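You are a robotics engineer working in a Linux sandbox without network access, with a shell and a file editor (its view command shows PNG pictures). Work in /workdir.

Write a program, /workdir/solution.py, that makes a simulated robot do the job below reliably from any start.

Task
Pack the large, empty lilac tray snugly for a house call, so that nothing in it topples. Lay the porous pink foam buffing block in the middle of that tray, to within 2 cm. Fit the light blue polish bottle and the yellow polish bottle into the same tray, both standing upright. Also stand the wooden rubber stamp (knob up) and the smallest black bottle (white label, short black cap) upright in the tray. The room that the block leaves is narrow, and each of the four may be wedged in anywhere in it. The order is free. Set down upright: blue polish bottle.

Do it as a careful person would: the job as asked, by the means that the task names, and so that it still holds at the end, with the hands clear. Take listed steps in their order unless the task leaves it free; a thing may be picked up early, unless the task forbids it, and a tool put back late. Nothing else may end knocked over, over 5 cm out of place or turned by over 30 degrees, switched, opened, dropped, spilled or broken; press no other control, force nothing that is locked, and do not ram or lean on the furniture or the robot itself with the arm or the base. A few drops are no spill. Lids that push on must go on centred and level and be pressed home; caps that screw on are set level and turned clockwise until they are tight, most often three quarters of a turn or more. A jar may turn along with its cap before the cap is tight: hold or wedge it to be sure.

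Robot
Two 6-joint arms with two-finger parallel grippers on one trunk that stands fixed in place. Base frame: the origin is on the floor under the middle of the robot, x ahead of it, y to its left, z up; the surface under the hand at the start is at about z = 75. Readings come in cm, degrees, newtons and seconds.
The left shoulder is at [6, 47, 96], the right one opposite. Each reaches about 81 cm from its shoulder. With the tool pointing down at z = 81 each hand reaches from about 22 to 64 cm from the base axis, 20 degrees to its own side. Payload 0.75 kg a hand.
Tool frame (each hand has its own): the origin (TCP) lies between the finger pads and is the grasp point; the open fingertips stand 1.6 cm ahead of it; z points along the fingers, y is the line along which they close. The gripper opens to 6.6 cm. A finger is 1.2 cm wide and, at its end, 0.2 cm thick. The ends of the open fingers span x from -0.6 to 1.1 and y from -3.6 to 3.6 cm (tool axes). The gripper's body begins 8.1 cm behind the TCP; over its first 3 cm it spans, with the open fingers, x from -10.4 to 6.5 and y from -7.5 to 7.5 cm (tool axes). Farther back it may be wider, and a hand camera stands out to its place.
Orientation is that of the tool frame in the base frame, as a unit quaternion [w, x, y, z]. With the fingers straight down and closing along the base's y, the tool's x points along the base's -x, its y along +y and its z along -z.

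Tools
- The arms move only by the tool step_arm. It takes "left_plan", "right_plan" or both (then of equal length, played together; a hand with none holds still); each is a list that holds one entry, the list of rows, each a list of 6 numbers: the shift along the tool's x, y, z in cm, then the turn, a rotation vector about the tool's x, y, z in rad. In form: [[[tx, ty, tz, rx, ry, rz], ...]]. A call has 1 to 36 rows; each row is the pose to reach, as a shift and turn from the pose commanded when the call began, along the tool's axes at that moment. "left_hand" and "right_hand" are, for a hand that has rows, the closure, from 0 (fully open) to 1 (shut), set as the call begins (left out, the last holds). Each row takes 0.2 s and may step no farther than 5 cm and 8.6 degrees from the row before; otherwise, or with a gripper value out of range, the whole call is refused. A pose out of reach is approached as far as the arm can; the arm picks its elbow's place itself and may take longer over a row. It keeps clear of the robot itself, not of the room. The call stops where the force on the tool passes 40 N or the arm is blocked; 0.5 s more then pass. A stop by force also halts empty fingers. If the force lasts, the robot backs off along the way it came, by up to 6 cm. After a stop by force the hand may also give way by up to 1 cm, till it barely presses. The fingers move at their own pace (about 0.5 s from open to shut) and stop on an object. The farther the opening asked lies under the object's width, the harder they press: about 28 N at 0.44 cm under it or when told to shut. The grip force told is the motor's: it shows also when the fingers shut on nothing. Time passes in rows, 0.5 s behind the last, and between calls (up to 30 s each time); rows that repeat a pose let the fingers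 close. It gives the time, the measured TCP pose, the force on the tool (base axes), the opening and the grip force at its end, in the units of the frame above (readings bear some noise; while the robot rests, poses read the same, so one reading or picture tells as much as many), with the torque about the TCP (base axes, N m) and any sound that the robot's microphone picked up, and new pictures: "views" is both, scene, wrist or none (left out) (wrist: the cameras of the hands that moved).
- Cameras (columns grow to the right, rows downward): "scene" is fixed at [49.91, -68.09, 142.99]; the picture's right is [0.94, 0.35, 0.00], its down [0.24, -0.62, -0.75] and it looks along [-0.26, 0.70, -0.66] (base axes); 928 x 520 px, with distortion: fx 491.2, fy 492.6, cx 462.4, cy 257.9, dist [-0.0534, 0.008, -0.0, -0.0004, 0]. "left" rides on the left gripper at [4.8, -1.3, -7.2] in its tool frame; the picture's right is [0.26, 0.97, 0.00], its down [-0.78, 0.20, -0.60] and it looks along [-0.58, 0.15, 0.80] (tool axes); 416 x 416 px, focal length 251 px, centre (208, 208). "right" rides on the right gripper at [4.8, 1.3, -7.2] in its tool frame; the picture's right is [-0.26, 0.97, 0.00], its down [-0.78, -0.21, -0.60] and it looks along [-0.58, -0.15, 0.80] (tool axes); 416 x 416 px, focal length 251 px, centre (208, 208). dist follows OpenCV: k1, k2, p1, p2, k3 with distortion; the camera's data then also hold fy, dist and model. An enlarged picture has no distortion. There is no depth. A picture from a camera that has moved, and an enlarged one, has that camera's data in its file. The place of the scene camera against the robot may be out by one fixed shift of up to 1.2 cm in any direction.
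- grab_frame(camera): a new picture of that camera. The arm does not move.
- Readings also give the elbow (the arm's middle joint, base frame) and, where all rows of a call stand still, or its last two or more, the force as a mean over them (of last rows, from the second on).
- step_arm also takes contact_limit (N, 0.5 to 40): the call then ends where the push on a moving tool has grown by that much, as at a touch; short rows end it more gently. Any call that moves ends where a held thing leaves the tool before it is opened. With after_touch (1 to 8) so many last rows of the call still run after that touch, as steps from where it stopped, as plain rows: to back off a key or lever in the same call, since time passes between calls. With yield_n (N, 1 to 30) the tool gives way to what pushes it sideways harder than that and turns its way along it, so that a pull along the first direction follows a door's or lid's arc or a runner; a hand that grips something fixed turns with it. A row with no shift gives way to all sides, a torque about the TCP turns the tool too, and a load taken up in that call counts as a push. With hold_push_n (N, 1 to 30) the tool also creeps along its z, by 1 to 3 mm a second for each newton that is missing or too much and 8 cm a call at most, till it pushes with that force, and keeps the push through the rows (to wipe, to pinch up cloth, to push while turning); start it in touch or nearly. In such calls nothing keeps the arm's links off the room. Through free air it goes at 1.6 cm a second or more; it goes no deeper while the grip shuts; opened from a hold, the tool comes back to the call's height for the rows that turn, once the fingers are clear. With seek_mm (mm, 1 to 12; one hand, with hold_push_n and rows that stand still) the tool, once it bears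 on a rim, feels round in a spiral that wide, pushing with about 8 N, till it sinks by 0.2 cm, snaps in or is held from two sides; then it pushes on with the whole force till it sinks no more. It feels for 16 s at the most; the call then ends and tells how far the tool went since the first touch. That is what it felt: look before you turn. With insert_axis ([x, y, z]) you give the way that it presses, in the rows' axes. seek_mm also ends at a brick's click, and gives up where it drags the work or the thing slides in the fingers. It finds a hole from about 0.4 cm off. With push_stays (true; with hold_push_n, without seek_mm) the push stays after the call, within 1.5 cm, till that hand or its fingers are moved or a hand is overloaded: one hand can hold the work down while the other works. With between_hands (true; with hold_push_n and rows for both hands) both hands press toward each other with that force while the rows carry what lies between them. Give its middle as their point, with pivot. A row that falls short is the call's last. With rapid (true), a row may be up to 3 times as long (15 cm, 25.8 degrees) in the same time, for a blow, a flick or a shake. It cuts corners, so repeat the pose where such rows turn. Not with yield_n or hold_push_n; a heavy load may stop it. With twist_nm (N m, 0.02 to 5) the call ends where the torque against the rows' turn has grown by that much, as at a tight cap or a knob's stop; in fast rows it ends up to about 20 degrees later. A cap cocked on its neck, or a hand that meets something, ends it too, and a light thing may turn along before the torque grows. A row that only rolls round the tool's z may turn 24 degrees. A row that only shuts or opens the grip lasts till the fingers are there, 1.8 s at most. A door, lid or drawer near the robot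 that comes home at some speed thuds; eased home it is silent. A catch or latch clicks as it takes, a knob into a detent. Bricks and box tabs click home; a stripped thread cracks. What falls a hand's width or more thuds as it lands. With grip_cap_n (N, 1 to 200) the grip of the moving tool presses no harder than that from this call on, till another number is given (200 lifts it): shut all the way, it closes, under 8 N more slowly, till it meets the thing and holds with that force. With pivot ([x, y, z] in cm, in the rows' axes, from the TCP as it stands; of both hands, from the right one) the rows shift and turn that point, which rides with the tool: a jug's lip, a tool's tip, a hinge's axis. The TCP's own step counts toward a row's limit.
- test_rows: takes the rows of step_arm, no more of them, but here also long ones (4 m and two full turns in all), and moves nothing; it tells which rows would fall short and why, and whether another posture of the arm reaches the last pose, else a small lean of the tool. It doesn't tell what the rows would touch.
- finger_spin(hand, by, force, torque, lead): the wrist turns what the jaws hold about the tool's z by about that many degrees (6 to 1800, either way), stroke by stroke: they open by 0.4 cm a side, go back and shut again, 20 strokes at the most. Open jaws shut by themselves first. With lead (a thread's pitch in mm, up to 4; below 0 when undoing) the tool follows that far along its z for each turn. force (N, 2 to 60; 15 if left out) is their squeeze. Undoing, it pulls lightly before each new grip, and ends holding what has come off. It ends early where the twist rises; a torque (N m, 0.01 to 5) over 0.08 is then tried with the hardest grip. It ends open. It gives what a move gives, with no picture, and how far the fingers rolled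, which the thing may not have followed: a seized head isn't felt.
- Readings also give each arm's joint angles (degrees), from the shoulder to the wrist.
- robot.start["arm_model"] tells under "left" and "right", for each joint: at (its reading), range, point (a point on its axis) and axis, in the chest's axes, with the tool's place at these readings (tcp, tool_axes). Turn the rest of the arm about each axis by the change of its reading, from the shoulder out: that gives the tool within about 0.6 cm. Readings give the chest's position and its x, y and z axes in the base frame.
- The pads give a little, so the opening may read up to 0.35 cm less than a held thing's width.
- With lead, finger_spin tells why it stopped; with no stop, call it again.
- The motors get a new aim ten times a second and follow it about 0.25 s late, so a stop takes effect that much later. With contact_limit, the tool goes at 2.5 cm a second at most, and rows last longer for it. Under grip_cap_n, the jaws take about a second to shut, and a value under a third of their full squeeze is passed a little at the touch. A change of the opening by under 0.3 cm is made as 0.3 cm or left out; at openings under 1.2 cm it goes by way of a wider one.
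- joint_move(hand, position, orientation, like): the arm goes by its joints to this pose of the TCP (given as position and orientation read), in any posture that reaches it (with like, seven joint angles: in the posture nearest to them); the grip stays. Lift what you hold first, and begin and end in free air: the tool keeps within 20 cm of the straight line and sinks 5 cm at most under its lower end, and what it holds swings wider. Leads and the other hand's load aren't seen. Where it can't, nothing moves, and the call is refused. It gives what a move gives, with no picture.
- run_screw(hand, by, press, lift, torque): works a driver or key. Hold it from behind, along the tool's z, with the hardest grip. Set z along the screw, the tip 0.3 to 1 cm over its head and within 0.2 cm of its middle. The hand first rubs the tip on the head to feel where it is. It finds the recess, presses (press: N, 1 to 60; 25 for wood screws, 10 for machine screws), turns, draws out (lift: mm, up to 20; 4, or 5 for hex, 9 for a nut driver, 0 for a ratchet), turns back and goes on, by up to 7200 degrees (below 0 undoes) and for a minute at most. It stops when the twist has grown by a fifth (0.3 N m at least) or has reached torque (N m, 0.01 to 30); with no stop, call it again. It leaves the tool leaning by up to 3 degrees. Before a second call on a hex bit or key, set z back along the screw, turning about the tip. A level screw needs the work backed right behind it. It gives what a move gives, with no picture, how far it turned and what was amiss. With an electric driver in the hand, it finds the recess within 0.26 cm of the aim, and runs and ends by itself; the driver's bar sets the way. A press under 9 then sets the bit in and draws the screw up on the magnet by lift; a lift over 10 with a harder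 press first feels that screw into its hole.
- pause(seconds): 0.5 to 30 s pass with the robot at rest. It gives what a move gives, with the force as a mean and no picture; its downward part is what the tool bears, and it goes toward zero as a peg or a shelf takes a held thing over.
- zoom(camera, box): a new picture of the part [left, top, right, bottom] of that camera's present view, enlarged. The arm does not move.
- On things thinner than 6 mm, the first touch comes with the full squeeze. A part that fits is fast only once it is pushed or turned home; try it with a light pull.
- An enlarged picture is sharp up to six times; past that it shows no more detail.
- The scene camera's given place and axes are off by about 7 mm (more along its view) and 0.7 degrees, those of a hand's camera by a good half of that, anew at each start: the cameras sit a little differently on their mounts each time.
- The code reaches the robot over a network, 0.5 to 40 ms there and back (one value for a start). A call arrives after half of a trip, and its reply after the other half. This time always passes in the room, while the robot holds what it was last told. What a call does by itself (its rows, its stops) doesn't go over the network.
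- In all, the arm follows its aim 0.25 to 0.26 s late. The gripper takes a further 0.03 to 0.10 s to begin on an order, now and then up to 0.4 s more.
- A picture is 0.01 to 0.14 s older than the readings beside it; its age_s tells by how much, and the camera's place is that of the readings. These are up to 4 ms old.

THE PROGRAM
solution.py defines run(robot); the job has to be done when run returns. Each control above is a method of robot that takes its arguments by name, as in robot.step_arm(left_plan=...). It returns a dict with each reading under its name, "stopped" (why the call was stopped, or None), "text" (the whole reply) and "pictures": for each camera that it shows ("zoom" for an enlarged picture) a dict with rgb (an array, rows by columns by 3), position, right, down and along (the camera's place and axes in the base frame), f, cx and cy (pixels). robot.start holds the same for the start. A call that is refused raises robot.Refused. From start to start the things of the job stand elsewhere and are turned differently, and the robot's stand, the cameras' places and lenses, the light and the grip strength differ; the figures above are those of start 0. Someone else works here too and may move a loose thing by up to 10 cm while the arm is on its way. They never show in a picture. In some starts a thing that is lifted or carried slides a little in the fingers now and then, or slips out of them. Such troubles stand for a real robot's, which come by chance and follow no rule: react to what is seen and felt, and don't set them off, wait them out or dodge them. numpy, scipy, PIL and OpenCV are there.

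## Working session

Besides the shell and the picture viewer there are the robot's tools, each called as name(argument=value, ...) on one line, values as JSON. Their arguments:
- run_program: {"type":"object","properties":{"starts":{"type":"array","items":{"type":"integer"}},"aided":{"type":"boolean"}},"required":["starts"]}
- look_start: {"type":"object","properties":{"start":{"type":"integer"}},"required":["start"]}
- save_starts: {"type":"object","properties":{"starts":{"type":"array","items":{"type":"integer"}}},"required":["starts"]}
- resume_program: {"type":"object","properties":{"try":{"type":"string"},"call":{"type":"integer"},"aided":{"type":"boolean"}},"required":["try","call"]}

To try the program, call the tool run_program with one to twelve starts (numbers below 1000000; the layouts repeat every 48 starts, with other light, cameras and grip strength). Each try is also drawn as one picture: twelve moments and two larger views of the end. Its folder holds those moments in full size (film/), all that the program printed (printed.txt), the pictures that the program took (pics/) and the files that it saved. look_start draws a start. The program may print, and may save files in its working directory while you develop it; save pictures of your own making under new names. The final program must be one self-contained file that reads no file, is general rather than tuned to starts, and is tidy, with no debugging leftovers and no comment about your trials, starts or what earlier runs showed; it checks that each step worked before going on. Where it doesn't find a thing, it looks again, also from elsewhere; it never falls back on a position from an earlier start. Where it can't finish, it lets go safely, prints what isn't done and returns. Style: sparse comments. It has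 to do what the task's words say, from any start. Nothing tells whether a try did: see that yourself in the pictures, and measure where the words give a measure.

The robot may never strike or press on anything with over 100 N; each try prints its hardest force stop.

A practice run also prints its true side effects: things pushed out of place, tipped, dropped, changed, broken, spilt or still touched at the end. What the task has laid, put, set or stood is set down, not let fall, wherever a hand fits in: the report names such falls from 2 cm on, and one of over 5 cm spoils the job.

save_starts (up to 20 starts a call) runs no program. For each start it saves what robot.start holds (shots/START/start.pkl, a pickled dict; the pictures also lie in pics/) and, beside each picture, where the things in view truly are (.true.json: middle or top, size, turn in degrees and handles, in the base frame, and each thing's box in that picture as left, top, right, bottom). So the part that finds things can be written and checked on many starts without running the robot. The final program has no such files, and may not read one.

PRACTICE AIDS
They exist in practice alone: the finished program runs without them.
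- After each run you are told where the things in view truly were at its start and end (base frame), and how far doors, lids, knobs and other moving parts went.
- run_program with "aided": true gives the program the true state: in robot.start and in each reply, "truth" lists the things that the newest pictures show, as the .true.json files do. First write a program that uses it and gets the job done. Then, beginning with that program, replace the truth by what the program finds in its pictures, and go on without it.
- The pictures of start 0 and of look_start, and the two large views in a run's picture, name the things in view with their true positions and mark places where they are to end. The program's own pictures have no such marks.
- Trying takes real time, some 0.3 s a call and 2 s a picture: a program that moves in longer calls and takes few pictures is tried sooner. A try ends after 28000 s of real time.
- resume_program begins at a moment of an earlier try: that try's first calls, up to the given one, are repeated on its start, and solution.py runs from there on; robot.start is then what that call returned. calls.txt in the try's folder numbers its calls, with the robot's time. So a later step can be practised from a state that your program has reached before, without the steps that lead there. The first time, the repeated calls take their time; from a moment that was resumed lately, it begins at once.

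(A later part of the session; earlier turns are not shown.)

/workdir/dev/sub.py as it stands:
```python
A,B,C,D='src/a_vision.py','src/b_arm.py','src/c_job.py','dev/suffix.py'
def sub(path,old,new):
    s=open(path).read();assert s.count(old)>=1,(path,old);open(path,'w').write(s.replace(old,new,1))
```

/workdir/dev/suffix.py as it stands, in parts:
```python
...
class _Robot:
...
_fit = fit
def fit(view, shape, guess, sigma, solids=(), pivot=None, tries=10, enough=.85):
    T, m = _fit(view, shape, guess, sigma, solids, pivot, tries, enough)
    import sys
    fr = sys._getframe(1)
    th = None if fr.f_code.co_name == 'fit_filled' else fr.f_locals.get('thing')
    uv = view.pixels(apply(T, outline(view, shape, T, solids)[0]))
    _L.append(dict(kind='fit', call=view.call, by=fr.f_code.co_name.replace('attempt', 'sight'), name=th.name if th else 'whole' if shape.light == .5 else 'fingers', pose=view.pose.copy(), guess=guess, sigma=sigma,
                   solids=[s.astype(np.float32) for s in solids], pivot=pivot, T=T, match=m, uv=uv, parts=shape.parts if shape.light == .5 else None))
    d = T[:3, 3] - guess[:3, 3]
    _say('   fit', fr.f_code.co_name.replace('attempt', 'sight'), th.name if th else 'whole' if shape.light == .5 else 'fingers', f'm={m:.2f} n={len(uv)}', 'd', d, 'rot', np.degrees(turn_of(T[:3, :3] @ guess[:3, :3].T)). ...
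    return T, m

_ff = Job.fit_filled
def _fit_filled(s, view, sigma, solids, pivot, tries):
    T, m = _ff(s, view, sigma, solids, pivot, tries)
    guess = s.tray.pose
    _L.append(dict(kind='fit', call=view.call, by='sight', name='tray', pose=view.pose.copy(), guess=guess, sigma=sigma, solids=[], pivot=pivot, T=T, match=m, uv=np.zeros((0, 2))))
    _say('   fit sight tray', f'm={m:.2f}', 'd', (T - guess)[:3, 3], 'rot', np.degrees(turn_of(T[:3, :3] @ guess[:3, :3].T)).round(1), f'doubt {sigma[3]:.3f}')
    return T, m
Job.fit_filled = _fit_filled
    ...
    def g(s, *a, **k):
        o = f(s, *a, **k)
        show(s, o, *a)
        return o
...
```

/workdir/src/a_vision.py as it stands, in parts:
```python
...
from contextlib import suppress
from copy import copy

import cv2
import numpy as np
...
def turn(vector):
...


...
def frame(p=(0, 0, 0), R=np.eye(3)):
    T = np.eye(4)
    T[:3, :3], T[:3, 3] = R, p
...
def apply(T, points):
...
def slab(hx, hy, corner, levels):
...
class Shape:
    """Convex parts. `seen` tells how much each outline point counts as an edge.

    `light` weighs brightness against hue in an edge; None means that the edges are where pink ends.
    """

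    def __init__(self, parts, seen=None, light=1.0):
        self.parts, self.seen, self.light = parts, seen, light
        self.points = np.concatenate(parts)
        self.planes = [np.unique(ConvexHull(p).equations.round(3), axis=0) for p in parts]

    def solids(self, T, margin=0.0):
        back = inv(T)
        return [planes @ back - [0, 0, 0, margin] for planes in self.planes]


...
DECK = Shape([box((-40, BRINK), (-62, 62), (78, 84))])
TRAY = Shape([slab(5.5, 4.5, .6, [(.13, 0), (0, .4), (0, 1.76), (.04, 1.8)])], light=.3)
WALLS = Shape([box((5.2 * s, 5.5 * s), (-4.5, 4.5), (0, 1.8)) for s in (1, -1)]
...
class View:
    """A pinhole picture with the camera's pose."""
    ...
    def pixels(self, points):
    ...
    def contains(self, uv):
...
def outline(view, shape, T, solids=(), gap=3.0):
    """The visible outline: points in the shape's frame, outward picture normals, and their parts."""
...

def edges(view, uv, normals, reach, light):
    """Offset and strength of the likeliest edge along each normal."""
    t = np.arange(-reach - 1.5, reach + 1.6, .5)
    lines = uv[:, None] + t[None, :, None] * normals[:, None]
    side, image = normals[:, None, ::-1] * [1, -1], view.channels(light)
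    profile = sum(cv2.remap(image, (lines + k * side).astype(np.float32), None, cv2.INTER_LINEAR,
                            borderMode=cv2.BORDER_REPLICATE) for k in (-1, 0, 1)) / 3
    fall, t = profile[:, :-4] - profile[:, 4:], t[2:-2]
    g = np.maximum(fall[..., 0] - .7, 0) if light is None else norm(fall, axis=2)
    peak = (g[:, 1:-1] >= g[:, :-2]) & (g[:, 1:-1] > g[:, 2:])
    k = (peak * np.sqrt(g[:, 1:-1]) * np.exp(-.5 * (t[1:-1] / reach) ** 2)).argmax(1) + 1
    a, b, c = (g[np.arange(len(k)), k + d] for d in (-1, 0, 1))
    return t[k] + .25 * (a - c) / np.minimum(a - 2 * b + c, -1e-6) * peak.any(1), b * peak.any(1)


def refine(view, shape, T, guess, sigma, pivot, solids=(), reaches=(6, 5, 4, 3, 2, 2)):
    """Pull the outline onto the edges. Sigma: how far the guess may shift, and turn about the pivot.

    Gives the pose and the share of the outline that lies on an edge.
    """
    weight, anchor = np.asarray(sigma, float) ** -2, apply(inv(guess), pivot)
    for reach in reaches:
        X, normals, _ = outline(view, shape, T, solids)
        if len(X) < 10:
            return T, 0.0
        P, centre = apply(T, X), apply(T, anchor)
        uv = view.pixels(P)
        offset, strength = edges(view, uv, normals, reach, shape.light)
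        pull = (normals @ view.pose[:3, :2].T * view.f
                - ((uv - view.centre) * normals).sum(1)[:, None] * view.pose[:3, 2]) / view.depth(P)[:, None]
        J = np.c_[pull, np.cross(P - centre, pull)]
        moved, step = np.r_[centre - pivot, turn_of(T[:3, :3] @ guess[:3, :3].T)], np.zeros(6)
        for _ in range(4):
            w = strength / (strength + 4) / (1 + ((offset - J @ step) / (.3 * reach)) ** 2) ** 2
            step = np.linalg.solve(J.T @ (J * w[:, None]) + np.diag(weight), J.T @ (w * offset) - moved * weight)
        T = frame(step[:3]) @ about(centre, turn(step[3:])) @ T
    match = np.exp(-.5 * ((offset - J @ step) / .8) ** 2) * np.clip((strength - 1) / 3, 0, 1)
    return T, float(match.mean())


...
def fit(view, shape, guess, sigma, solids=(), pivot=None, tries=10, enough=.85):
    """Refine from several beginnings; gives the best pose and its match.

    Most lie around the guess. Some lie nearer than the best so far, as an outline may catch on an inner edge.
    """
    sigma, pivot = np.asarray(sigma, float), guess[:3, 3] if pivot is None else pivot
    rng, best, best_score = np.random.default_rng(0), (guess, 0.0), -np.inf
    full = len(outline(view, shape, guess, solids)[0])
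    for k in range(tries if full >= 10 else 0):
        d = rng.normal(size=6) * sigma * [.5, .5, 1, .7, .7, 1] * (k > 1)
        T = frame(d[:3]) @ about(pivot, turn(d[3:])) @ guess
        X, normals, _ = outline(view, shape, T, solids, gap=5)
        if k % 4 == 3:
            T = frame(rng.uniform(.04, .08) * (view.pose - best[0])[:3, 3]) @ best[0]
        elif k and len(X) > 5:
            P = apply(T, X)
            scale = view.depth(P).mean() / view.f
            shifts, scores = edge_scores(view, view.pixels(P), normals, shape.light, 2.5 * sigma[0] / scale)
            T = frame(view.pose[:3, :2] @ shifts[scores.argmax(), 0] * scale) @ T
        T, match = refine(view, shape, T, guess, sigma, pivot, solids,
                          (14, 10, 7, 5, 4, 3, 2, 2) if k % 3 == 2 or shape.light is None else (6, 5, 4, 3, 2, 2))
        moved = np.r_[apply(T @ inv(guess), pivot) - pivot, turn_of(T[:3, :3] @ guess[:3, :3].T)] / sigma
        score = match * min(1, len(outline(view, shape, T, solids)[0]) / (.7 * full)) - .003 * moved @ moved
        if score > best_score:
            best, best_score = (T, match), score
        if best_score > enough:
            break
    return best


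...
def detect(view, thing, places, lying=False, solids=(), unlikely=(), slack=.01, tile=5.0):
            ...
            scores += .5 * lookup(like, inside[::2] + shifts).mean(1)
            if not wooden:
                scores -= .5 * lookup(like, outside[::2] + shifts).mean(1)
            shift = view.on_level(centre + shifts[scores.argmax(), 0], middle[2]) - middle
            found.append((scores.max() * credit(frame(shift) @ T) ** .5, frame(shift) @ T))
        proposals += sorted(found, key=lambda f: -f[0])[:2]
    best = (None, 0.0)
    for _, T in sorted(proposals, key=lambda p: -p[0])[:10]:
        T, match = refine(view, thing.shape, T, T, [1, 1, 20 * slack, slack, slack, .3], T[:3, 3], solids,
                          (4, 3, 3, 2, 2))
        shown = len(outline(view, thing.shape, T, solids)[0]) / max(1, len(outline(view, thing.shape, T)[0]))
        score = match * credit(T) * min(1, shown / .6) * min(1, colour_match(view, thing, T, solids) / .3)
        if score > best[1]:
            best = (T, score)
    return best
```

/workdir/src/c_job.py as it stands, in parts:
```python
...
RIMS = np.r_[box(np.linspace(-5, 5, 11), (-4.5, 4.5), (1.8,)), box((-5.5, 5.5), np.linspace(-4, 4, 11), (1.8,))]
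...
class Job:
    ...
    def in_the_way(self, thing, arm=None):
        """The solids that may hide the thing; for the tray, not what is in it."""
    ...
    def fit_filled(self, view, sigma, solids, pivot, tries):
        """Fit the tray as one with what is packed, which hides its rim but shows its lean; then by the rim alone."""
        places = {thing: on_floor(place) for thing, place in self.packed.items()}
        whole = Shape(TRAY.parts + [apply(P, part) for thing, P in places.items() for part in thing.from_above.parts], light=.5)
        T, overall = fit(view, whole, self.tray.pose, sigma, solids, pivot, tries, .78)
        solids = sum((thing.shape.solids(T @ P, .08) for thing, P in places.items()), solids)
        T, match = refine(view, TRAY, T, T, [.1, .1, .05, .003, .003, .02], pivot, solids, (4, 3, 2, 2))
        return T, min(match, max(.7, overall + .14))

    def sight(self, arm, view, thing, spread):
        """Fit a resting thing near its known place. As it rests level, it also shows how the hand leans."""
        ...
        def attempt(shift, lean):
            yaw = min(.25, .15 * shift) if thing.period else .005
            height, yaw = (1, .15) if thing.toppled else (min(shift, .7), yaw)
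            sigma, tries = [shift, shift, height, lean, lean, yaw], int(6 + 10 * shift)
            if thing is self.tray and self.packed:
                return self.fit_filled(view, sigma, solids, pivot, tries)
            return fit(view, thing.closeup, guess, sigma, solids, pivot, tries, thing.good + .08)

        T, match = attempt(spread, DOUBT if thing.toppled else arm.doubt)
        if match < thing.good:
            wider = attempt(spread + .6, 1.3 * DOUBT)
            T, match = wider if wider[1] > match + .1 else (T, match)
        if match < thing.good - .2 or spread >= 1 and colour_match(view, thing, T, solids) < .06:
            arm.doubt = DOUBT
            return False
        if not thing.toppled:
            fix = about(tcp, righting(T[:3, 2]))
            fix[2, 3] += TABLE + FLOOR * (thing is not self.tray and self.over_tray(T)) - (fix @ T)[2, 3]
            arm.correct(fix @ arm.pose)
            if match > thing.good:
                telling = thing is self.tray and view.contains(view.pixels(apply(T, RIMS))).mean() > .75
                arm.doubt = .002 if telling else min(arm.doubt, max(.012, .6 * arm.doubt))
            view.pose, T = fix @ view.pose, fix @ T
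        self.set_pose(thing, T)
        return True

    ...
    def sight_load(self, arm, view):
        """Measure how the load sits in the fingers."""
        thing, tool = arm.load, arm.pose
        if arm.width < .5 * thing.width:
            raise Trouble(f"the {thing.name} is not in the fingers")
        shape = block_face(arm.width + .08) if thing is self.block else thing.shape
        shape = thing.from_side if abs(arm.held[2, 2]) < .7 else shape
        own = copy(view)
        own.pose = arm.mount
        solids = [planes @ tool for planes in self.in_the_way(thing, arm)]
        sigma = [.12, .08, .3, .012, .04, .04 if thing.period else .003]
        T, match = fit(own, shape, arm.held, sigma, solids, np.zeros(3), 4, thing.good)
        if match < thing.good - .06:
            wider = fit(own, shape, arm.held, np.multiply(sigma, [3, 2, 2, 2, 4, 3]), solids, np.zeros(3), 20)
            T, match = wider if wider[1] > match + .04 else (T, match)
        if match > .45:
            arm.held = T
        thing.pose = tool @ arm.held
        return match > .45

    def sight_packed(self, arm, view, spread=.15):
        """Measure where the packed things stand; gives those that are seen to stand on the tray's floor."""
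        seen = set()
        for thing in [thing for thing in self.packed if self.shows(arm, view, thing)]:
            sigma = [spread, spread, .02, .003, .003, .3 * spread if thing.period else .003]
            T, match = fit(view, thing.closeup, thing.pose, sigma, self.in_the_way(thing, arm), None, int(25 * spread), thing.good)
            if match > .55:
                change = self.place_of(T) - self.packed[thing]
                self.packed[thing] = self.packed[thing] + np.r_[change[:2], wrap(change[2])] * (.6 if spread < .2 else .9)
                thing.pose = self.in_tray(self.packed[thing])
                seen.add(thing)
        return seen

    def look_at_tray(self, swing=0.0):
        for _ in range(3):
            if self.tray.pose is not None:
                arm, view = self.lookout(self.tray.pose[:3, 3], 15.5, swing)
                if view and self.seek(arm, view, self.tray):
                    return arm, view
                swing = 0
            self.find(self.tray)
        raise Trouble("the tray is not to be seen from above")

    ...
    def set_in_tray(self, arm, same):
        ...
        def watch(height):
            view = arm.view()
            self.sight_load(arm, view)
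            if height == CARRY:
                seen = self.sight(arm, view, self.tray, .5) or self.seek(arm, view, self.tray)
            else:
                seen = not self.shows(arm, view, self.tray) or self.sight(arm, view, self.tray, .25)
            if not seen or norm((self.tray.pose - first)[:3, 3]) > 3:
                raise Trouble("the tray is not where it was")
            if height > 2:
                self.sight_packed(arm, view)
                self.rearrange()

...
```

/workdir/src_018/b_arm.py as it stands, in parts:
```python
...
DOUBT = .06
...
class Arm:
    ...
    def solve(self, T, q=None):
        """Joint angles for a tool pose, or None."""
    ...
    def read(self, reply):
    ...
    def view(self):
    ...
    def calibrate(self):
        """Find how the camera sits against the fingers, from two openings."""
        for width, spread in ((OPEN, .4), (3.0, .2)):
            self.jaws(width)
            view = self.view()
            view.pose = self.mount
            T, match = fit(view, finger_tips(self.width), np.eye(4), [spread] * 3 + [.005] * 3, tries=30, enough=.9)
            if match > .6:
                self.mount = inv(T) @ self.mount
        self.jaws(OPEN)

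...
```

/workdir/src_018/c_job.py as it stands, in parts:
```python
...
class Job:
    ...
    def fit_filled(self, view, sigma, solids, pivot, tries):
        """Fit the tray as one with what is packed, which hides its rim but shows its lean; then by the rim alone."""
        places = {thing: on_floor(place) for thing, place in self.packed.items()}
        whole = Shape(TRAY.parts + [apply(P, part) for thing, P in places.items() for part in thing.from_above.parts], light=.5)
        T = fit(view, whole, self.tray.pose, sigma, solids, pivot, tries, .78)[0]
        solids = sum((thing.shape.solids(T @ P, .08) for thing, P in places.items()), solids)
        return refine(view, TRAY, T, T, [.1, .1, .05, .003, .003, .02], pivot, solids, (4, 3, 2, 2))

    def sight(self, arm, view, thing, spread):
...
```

View /tmp/b.png

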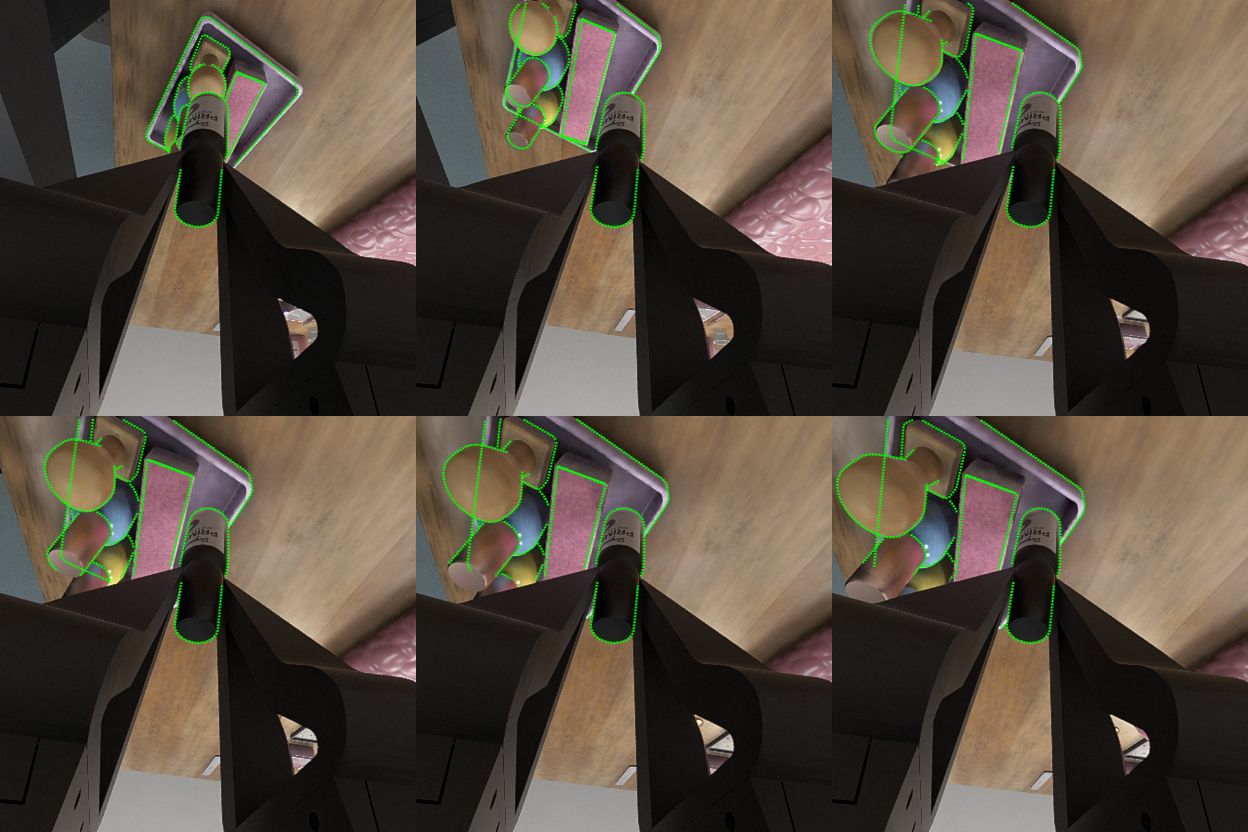

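```bash
cd /workdir; export OMP_NUM_THREADS=1; cat > /tmp/e.py <<'EOF'
exec(open('dev/sub.py').read())
sub(A,'''    `light` weighs brightness against hue in an edge; None means that the edges are where pink ends.
    """

    def __init__(self, parts, seen=None, light=1.0):
        self.parts, self.seen, self.light = parts, seen, light
''','''    `light` weighs brightness against hue in an edge; None means that the edges are where pink ends.
    `lilac` means that the first part's edges are bluer inside than outside, unlike a rim's inner edge.
    """

    def __init__(self, parts, seen=None, light=1.0, lilac=False):
        self.parts, self.seen, self.light, self.lilac = parts, seen, light, lilac
''')
sub(A,'(.04, 1.8)])], light=.3)','(.04, 1.8)])], light=.3, lilac=True)')
sub(A,'def edges(view, uv, normals, reach, light):','def edges(view, uv, normals, reach, light, lilac):')
sub(A,'''else norm(fall, axis=2)
''','''else norm(fall, axis=2)
    g[lilac] = np.clip(-3 * fall[lilac, :, 2], 0, g[lilac])
''')
sub(A,'''        X, normals, _ = outline(view, shape, T, solids)
        if len(X) < 10:
            return T, 0.0''','''        X, normals, part = outline(view, shape, T, solids)
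        if len(X) < 10:
            return T, 0.0''')
sub(A,'edges(view, uv, normals, reach, shape.light)','edges(view, uv, normals, reach, shape.light, part < shape.lilac)')
sub(C,'''        whole = Shape(TRAY.parts + [apply(P, part) for thing, P in places.items() for part in thing.from_above.parts], light=.5)
        T, overall = fit(view, whole, self.tray.pose, sigma, solids, pivot, tries, .78)
''','''        parts = [apply(P, part) for thing, P in places.items() for part in thing.from_above.parts]
        T = fit(view, Shape(TRAY.parts + parts, light=.5, lilac=True), self.tray.pose, sigma, solids, pivot, tries, .78)[0]
''')
sub(C,'''        T, match = refine(view, TRAY, T, T, [.1, .1, .05, .003, .003, .02], pivot, solids, (4, 3, 2, 2))
        return T, min(match, max(.7, overall + .14))
''','''        return refine(view, TRAY, T, T, [.1, .1, .05, .003, .003, .02], pivot, solids, (4, 3, 2, 2))
''')
sub(C,'self.sight(arm, view, self.tray, .5) or self.seek','self.seek')
EOF
python3 /tmp/e.py; python3 dev/replay.py 018 6; SUB='[("-3 * fall","-2 * fall")]' python3 dev/replay.py 018 6;  SUB='[("k % 4 == 3","False")]' python3 dev/replay.py 018 6
```

```text
100 unseen 0 xy z lean packed: rms [0.14 0.1  1.32 0.11] p90 [0.17 0.16 2.05 0.16] max [0.56 0.26 4.31 0.43]
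buf too near: median 0.07 sd 0.09; blu too near: median 0.03 sd 0.06; yel too near: median 0.08 sd 0.12; sta too near: median -0.06 sd 0.05; bla too near: median 0.04 sd 0.18; 
   018_start28 201 bla True [0.56 0.11 1.53 0.43]
   018_start25 123 yel True [0.38 0.22 4.31 0.27]
   018_start24 282 bla True [0.03 0.09 3.72 0.1 ]
   018_start11 175 bla True [0.05 0.12 2.76 0.09]
   018_start28 104 yel True [0.24 0.26 2.64 0.17]
   018_start28 166 sta True [0.16 0.09 2.03 0.14]
100 unseen 3 xy z lean packed: rms [0.14 0.1  1.26 0.12] p90 [0.19 0.17 1.97 0.17] max [0.56 0.27 3.92 0.44]
buf too near: median 0.07 sd 0.09; blu too near: median 0.03 sd 0.06; yel too near: median 0.08 sd 0.11; sta too near: median -0.06 sd 0.05; bla too near: median 0.04 sd 0.18; 
   018_start25 188 bla False [0.09 0.15 0.8  0.14]
   018_start29 193 bla False [0.29 0.18 0.67 0.18]
   018_start28 201 bla True [0.56 0.11 1.66 0.44]
   018_start25 123 yel True [0.35 0.17 3.92 0.24]
   018_start24 282 bla True [0.03 0.09 3.66 0.09]
   018_start11 175 bla True [0.07 0.13 2.74 0.09]
100 unseen 1 xy z lean packed: rms [0.17 0.1  1.4  0.12] p90 [0.22 0.17 2.53 0.17] max [0.68 0.26 4.31 0.43]
buf too near: median 0.07 sd 0.09; blu too near: median 0.08 sd 0.09; yel too near: median 0.09 sd 0.12; sta too near: median -0.06 sd 0.05; bla too near: median 0.04 sd 0.17; 
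   018_start29 193 bla False [0.3  0.18 0.69 0.19]
   018_start29 65 blu True [0.68 0.08 2.64 0.29]
   018_start28 201 bla True [0.48 0.12 2.81 0.43]
   018_start25 123 yel True [0.38 0.22 4.31 0.27]
   018_start26 70 blu True [0.38 0.08 1.17 0.21]
   018_start24 282 bla True [0.03 0.09 3.72 0.1 ]
```

```bash
cd /workdir; export OMP_NUM_THREADS=1; SHOW=190,206 python3 dev/replay.py 018_start28 6; cp /tmp/a.png /tmp/b.png; SHOW=112,126 python3 dev/replay.py 018_start25 6; grep -n "packed " runs/018_start28/trace.txt | grep slot | sed -n 7,10p
```

```text
193 z 9.5 e [ 0.22  0.2  -0.04] lean 1.3 1 skew [-1.82 -2.07  0.03] held [-0.21 -0.   -0.98] 0.002
195 z 9.5 e [0.62 0.23 0.22] lean 1.9 1 skew [-3.56 -1.71  0.06] held [-0.21 -0.   -0.98] 0.002
197 z 4.8 e [0.55 0.19 0.13] lean 0.4 1 skew [-3.52 -1.76  0.06] held [-0.22 -0.   -0.98] 0.002
199 z 4.5 e [0.51 0.18 0.14] lean 0.5 2 skew [-3.48 -1.78  0.06] held [-0.22 -0.   -0.98] 0.002
201 z 3.3 e [0.54 0.15 0.11] lean 1.5 3 skew [-3.45 -1.84  0.06] held [-0.22 -0.   -0.98] 0.002
203 z 2.2 e [0.52 0.16 0.07] lean 1.4 2 skew [-3.4  -1.87  0.06] held [-0.22 -0.   -0.98] 0.002
205 z 0.8 e [0.61 0.18 0.18] lean 1.7 3 skew [-3.4  -1.87  0.06] held [-0.21 -0.01 -0.98] 0.06
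117 z 9.6 e [ 0.28 -0.88  0.  ] lean 5.4 1 skew [ 5.89 -0.43 -0.07] held [-0.   -0.01 -1.  ] 0.002
119 z 9.6 e [ 0.22 -0.87 -0.27] lean 4.7 0 skew [ 5.83 -0.44 -0.07] held [-0.   -0.02 -1.  ] 0.002
121 z 4.9 e [ 0.05 -0.5  -0.18] lean 4.2 1 skew [ 5.84 -0.52 -0.07] held [ 0.   -0.02 -1.  ] 0.003
123 z 3.3 e [-0.02 -0.38 -0.22] lean 4.3 0 skew [ 5.73 -0.63 -0.06] held [ 0.   -0.02 -1.  ] 0.003
125 z 1.9 e [-0.06 -0.32 -0.12] lean 4.1 0 skew [ 5.55 -0.68 -0.06] held [ 0.   -0.01 -1.  ] 0.003
230:[143   208s]    packed buffing block [ 0.   -0.97  0.21] slot [-0.1  -1.02  0.21] true [-0.01 -1.04  0.21  0.   75.4 ]
231:[143   208s]    packed blue bottle [ 0.05  2.25 -2.36] slot [ 0.23  2.29 -0.  ] true [ 0.09  2.21 -0.21  0.   75.4 ]
232:[143   208s]    packed yellow bottle [-3.12  1.62 -0.26] slot [-3.28  1.66  0.  ] true [-3.06  1.62  0.59  0.   75.4 ]
323:[179   272s]    packed buffing block [ 0.16 -1.14  0.21] slot [-0.1  -1.02  0.21] true [-0.11 -1.07  0.21  0.   75.4 ]
```

View /tmp/b.png

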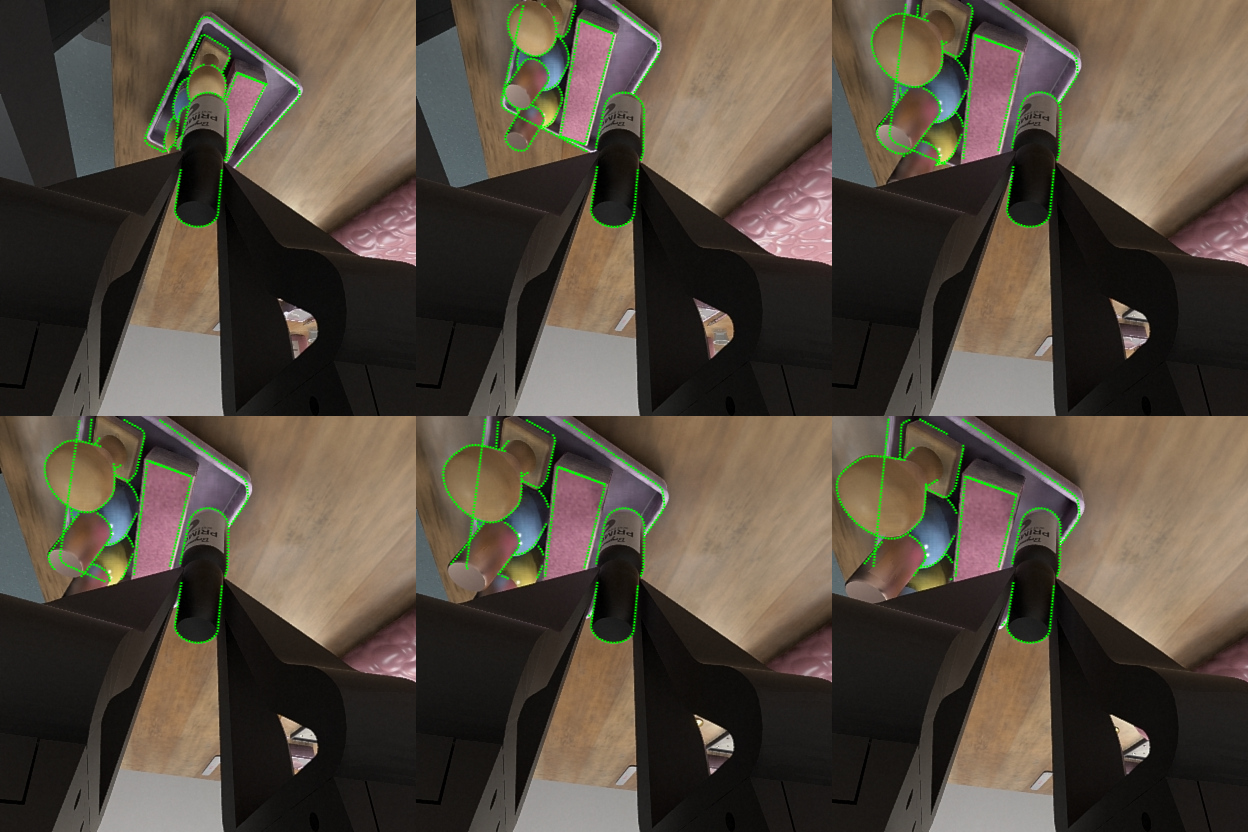

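View /tmp/a.png

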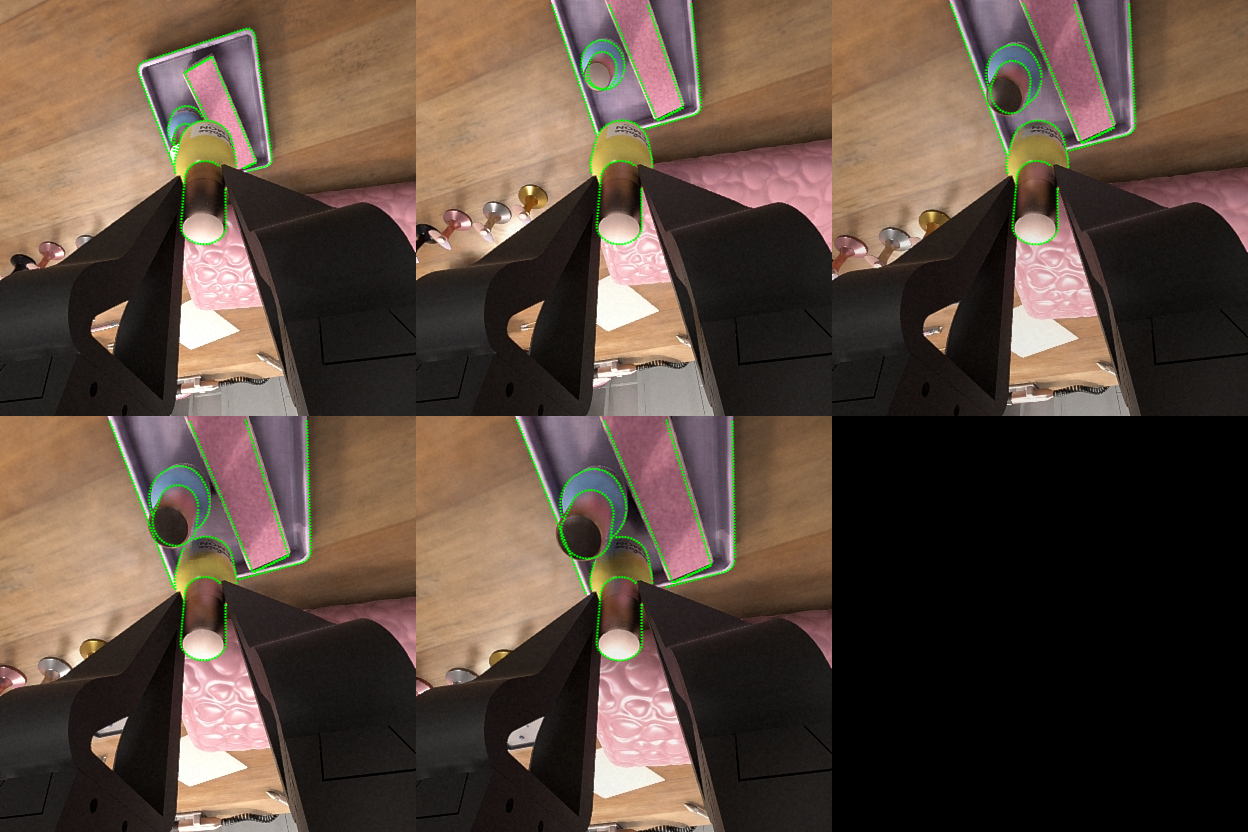

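```bash
cd /workdir; export OMP_NUM_THREADS=1; cat > dev/rimtest.py <<'EOF'
import pickle,sys,glob,cv2,numpy as np
exec(''.join(open(f'src/{n}.py').read() for n in('a_vision','b_arm','c_job')))
np.set_printoptions(precision=1,suppress=True,linewidth=200)
for d in sorted(glob.glob('runs/018*')+glob.glob('runs/015*')):
    L=pickle.load(open(d+'/log.pkl','rb'));V={l['call']:l for l in L if l['kind']=='view'};O=[];I=[]
    for f in [f for f in L if f['kind']=='fit' and f['name']=='tray' and f['by']=='sight' and f['match']>.93 and len(f['uv'])]:
        l=V[f['call']];view=View(dict(rgb=cv2.imdecode(l['png'],1)[...,::-1].copy(),f=l['f'],cx=l['centre'][0]+.5,cy=l['centre'][1]+.5),f['pose'])
        for shape,out in((TRAY,O),(Shape([slab(5.2,4.2,.3,[(0,1.79),(0,1.8)])]),I)):
            X,n,_=outline(view,shape,f['T'],f['solids']);uv=view.pixels(apply(f['T'],X))
            if len(X):
                a,b=(cv2.remap(view.lab,(uv+k*n)[None].astype(np.float32),None,cv2.INTER_LINEAR)[0] for k in(-1,1));out.append(a-b)
    O,I=np.concatenate(O),np.concatenate(I)
    print(d[5:],'outer db',np.percentile(O[:,2],[10,50,90,97]),'inner db',np.percentile(I[:,2],[3,10,50,90]),'inner dL',np.percentile(I[:,0],[10,50,90]))
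EOF
python3 dev/rimtest.py
```

```text
015_start18 outer db [-14.6 -10.7  -2.6  -0.6] inner db [-4.9 -2.7 -0.   1.8] inner dL [-38.4 -22.6  -8. ]
015_start19 outer db [-12.9  -9.1  -5.1  -3.2] inner db [-3.  -1.2  0.2  1.6] inner dL [-31.8 -20.6  -8.7]
015_start20 outer db [-15.1 -10.   -3.   -1.5] inner db [-2.9 -1.4  0.2  1.7] inner dL [-33.9 -17.8  -7.3]
015_start21 outer db [-13.7 -10.6  -4.1  -3. ] inner db [-3.6 -1.2  0.3  1.7] inner dL [-32.4 -18.5  -6.8]
015_start22 outer db [-13.5 -10.6  -6.3  -3.7] inner db [-4.5 -1.9  0.4  2.1] inner dL [-31.7 -18.8  -9.7]
015_start23 outer db [-15.4 -10.2  -4.3  -2.8] inner db [-5.3 -2.6  0.4  2. ] inner dL [-35.9 -21.9  -7. ]
018_start11 outer db [-16.  -13.3  -7.8  -6. ] inner db [-4.6 -2.2 -0.2  0.6] inner dL [-21.3 -11.9  -4.1]
018_start24 outer db [-13.4  -9.5  -6.3  -4.3] inner db [-3.  -2.  -0.4  0.4] inner dL [-22.5 -12.2  -5.3]
018_start25 outer db [-13.9 -10.3  -8.8  -8.1] inner db [-4.5 -2.6 -0.5  0.9] inner dL [-25.4 -13.4  -6.1]
018_start26 outer db [-13.4 -10.9  -5.8  -2.8] inner db [-6.6 -4.7 -0.5  0.6] inner dL [-26.6 -10.5  -1.4]
018_start27 outer db [-15.4 -13.2  -8.   -6.6] inner db [-3.  -1.8  0.2  1.6] inner dL [-22.4 -12.   -3.4]
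018_start28 outer db [-13.3 -10.9  -9.1  -8.6] inner db [-3.1 -1.5  0.   1. ] inner dL [-23.8  -7.9  -3.1]
018_start29 outer db [-14.3 -11.4  -8.6  -6.2] inner db [-4.  -2.  -0.1  1.4] inner dL [-26.8 -10.3  -4.8]
018_start31 outer db [-12.5 -10.1  -7.   -2.7] inner db [-7.  -4.2 -0.4  0.7] inner dL [-25.2 -13.1  -5.4]
```

```bash
cd /workdir; export OMP_NUM_THREADS=1; cat > /tmp/e.py <<'EOF'
exec(open('dev/sub.py').read())
sub(A,'np.clip(-3 * fall[lilac, :, 2], 0, g[lilac])','np.clip(-3 * fall[lilac, :, 2] - 4, 0, g[lilac])')
sub(C,'[.1, .1, .05, .003, .003, .02], pivot, solids, (4, 3, 2, 2))','[.15, .15, .07, .003, .003, .02], pivot, solids, (8, 6, 4, 3, 2, 2))')
sub(A,'''            step = np.linalg.solve(J.T @ (J * w[:, None]) + np.diag(weight), J.T @ (w * offset) - moved * weight)
''','''            variance = inv(J.T @ (J * w[:, None]) + np.diag(weight))
            step = variance @ (J.T @ (w * offset) - moved * weight)
''')
sub(A,'''    return T, float(match.mean())
''','''    return Fit(T, match.mean(), np.sqrt(variance[[3, 4], [3, 4]].max()))
''')
sub(A,'''            return T, 0.0
        P, centre''','''            return Fit(T, 0, np.inf)
        P, centre''')
sub(A,'''    """Pull the outline onto the edges. Sigma: how far the guess may shift, and turn about the pivot.

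    Gives the pose and the share of the outline that lies on an edge.
    """
''','''    """Pull the outline onto the edges. Sigma: how far the guess may shift, and turn about the pivot."""
''')
sub(A,'''def refine(''','''class Fit(NamedTuple):
    pose: np.ndarray
    match: float  # the share of the outline that lies on an edge
    doubt: float  # how unsure the lean still is


def refine(''')
sub(A,'from copy import copy\n','from copy import copy\nfrom typing import NamedTuple\n')
sub(A,'(guess, 0.0), -np.inf','Fit(guess, 0, np.inf), -np.inf')
sub(A,'''(view.pose - best[0])[:3, 3]) @ best[0]''','''(view.pose - best.pose)[:3, 3]) @ best.pose''')
sub(A,'''        T, match = refine(view, shape, T, guess, sigma, pivot, solids,
                          (14, 10, 7, 5, 4, 3, 2, 2) if k % 3 == 2 or shape.light is None else (6, 5, 4, 3, 2, 2))
''','''        reaches = (14, 10, 7, 5, 4, 3, 2, 2) if k % 3 == 2 or shape.light is None else (6, 5, 4, 3, 2, 2)
        T, match, doubt = refine(view, shape, T, guess, sigma, pivot, solids, reaches)
''')
sub(A,'best, best_score = (T, match), score','best, best_score = Fit(T, match, doubt), score')
sub(A,'''        T, match = refine(view, thing.shape, T, T, [1, 1, 20 * slack, slack, slack, .3], T[:3, 3], solids,
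                          (4, 3, 3, 2, 2))
''','''        sigma = [1, 1, 20 * slack, slack, slack, .3]
        T, match, _ = refine(view, thing.shape, T, T, sigma, T[:3, 3], solids, (4, 3, 3, 2, 2))
''')
sub(A,'''def refine(view, shape, T, guess, sigma, pivot, solids=(), reaches=(6, 5, 4, 3, 2, 2)):''','''def refine(view, shape, T, guess, sigma, pivot, solids, reaches):''')
sub(A,'''    """Refine from several beginnings; gives the best pose and its match.
''','''    """Refine from several beginnings and give the best fit.
''')
sub(B,'T, match = fit(view, finger_tips','T, match, _ = fit(view, finger_tips')
sub(C,'''        T = fit(view, Shape(TRAY.parts + parts, light=.5, lilac=True), self.tray.pose, sigma, solids, pivot, tries, .78)[0]
''','''        whole = Shape(TRAY.parts + parts, light=.5, lilac=True)
        T, _, doubt = fit(view, whole, self.tray.pose, sigma, solids, pivot, tries, .78)
''')
sub(C,'''        return refine(view, TRAY, T, T, [.15, .15, .07, .003, .003, .02], pivot, solids, (8, 6, 4, 3, 2, 2))
''','''        rim = refine(view, TRAY, T, T, [.15, .15, .07, .003, .003, .02], pivot, solids, (8, 6, 4, 3, 2, 2))
        return rim._replace(doubt=doubt)
''')
sub(C,'''        T, match = attempt(spread, DOUBT if thing.toppled else arm.doubt)
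        if match < thing.good:
            wider = attempt(spread + .6, 1.3 * DOUBT)
            T, match = wider if wider[1] > match + .1 else (T, match)
''','''        found = attempt(spread, DOUBT if thing.toppled else arm.doubt)
        if found.match < thing.good:
            wider = attempt(spread + .6, 1.3 * DOUBT)
            found = wider if wider.match > found.match + .1 else found
        T, match, doubt = found
''')
sub(C,'''                telling = thing is self.tray and view.contains(view.pixels(apply(T, RIMS))).mean() > .75
                arm.doubt = .002 if telling else min(arm.doubt, max(.012, .6 * arm.doubt))
''','''                arm.doubt = min(DOUBT, 1.0 * doubt)
''')
sub(C,'''        T, match = fit(own, shape, arm.held, sigma, solids, np.zeros(3), 4, thing.good)
        if match < thing.good - .06:
            wider = fit(own, shape, arm.held, np.multiply(sigma, [3, 2, 2, 2, 4, 3]), solids, np.zeros(3), 20)
            T, match = wider if wider[1] > match + .04 else (T, match)
        if match > .45:
            arm.held = T
        thing.pose = tool @ arm.held
        return match > .45
''','''        found = fit(own, shape, arm.held, sigma, solids, np.zeros(3), 4, thing.good)
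        sigma = np.multiply(sigma, [3, 2, 2, 2, 4, 3])
        if found.match < thing.good - .06:
            wider = fit(own, shape, arm.held, sigma, solids, np.zeros(3), 20)
            found = wider if wider.match > found.match + .04 else found
        if found.match < .55:
            swung = max((fit(own, shape, frame(R=turn([0, angle, 0])) @ arm.held, sigma, solids, np.zeros(3), 5)
                         for angle in (-1.4, -1.05, -.7, -.35, .35, .7, 1.05, 1.4)), key=lambda option: option.match)
            found = swung if swung.match > max(.6, found.match + .15) else found
        if found.match > .45:
            arm.held = found.pose
        thing.pose = tool @ arm.held
        return found.match > .45
''')
sub(C,'''            T, match = fit(view, thing.closeup, thing.pose, sigma, self.in_the_way(thing, arm), None, int(25 * spread), thing.good)
''','''            solids = self.in_the_way(thing, arm)
            T, match, _ = fit(view, thing.closeup, thing.pose, sigma, solids, None, int(25 * spread), thing.good)
''')
s=open('dev/suffix.py').read()
s=s.replace("T, m = _fit(view, shape, guess, sigma, solids, pivot, tries, enough)","o = _fit(view, shape, guess, sigma, solids, pivot, tries, enough); T, m, _ = o").replace(".round(1))\n    return T, m",".round(1))\n    return o").replace("T, m = _ff(s, view, sigma, solids, pivot, tries)","o = _ff(s, view, sigma, solids, pivot, tries); T, m, _ = o").replace("f'doubt {sigma[3]:.3f}')\n    return T, m","f'doubt {sigma[3]:.3f} {o[2]:.3f}')\n    return o")
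s=s.replace("th = None if fr.f_code.co_name == 'fit_filled' else fr.f_locals.get('thing')","fr = fr.f_back if fr.f_code.co_name == '<genexpr>' else fr\n    th = None if fr.f_code.co_name == 'fit_filled' else fr.f_locals.get('thing')")
open('dev/suffix.py','w').write(s)
EOF
python3 /tmp/e.py; python3 dev/replay.py 018 6; SHOW=112,126 python3 dev/replay.py 018_start25 6; SUB='[("arm.doubt = min(DOUBT, 1.0 * doubt)","arm.doubt = .002 if thing is self.tray and view.contains(view.pixels(apply(T, RIMS))).mean() > .75 else min(arm.doubt, max(.012, .6 * arm.doubt))")]' python3 dev/replay.py 018 6
```

```text
102 unseen 7 xy z lean packed: rms [0.18 0.1  1.27 0.13] p90 [0.34 0.16 2.18 0.21] max [0.54 0.28 3.69 0.39]
buf too near: median 0.07 sd 0.10; blu too near: median 0.08 sd 0.10; yel too near: median 0.06 sd 0.11; sta too near: median -0.04 sd 0.05; bla too near: median 0.06 sd 0.15; 
   018_start25 184 bla False [0.08 0.1  0.08 0.16]
   018_start29 189 bla False [0.47 0.24 0.06 0.33]
   018_start29 65 blu True [0.54 0.09 1.83 0.27]
   018_start28 201 bla True [0.45 0.12 0.42 0.36]
   018_start31 72 blu True [0.44 0.17 1.77 0.2 ]
   018_start24 284 bla True [0.04 0.13 3.69 0.09]
117 z 9.6 e [ 0.28 -0.86 -0.01] lean 5.4 1 skew [ 5.83 -0.44 -0.07] held [-0.   -0.01 -1.  ] 0.008
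119 z 9.6 e [ 0.19 -0.75 -0.22] lean 4.1 0 skew [ 5.22 -0.58 -0.06] held [-0.   -0.02 -1.  ] 0.005
121 z 4.9 e [ 0.03 -0.37 -0.09] lean 3.0 1 skew [ 4.65 -0.53 -0.06] held [ 0.   -0.02 -1.  ] 0.004
123 z 3.3 e [-0.03 -0.28 -0.12] lean 3.0 0 skew [ 4.38 -0.61 -0.06] held [ 0.   -0.02 -1.  ] 0.003
125 z 1.9 e [-0.06 -0.24 -0.03] lean 2.9 0 skew [ 4.25 -0.67 -0.06] held [ 0.   -0.01 -1.  ] 0.002
102 unseen 8 xy z lean packed: rms [0.18 0.11 1.31 0.14] p90 [0.33 0.19 2.19 0.21] max [0.59 0.29 4.28 0.43]
buf too near: median 0.07 sd 0.09; blu too near: median 0.09 sd 0.10; yel too near: median 0.08 sd 0.12; sta too near: median -0.07 sd 0.05; bla too near: median 0.07 sd 0.18; 
   018_start25 184 bla False [0.08 0.1  0.08 0.16]
   018_start28 203 bla False [0.52 0.07 0.81 0.43]
   018_start29 189 bla False [0.44 0.24 0.26 0.32]
   018_start29 65 blu True [0.59 0.07 2.21 0.27]
   018_start25 123 yel True [0.38 0.22 4.28 0.26]
   018_start31 72 blu True [0.38 0.22 1.44 0.2 ]
```

```bash
cd /workdir; export OMP_NUM_THREADS=1; SHOW=55,70 python3 dev/replay.py 018_start29 6; cp /tmp/a.png /tmp/b.png; SHOW=174,190 python3 dev/replay.py 018_start25 6; python3 -c "
import cv2,numpy as np
a,b=cv2.imread('/tmp/b.png'),cv2.imread('/tmp/a.png');cv2.imwrite('/tmp/a.png',np.vstack([a,b]))"
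```

```text
59 z 9.9 e [-0.51  0.93  0.38] lean 3.4 2 skew [-1.76 -2.97  0.03] held [-0.36  0.03 -0.93] 0.016
61 z 9.5 e [-0.64  0.45 -0.11] lean 3.5 1 skew [-1.57 -3.08  0.02] held [-0.36  0.03 -0.93] 0.008
63 z 4.8 e [-0.35  0.44  0.05] lean 3.2 1 skew [-1.23 -2.79  0.02] held [-0.36  0.03 -0.93] 0.009
65 z 3.4 e [-0.32  0.44  0.09] lean 2.8 1 skew [-0.97 -2.41  0.01] held [-0.36  0.03 -0.93] 0.009
67 z 2.2 e [-0.15  0.41  0.1 ] lean 2.6 1 skew [-0.87 -2.13  0.02] held [-0.36  0.03 -0.93] 0.009
69 z 0.8 e [-0.14  0.62  0.39] lean 2.0 1 skew [-0.7  -1.34  0.02] held [-0.36  0.03 -0.93] 0.009
180 z 9.5 e [0.02 0.15 0.04] lean 2.6 2 skew [-2.11  0.15 -0.04] held [-0.51 -0.   -0.86] 0.06
182 z 9.5 e [0.03 0.08 0.09] lean 0.8 1 skew [-1.8   0.41 -0.03] held [-0.5  -0.01 -0.86] 0.06
184 z 4.5 e [0.03 0.07 0.1 ] lean 2.1 2 skew [-1.8   0.41 -0.03] held [-0.51 -0.01 -0.86] 0.06
186 z 3.5 e [0.04 0.01 0.12] lean 0.7 1 skew [-1.8   0.41 -0.03] held [-0.51 -0.01 -0.86] 0.06
188 z 2.3 e [0.02 0.05 0.16] lean 0.4 1 skew [-1.8   0.41 -0.03] held [-0.5  -0.01 -0.86] 0.06
190 z 2.1 e [-0.08  0.09  0.16] lean 0.6 1 skew [-1.8   0.41 -0.03] held [-0.5  -0.01 -0.87] 0.06
```

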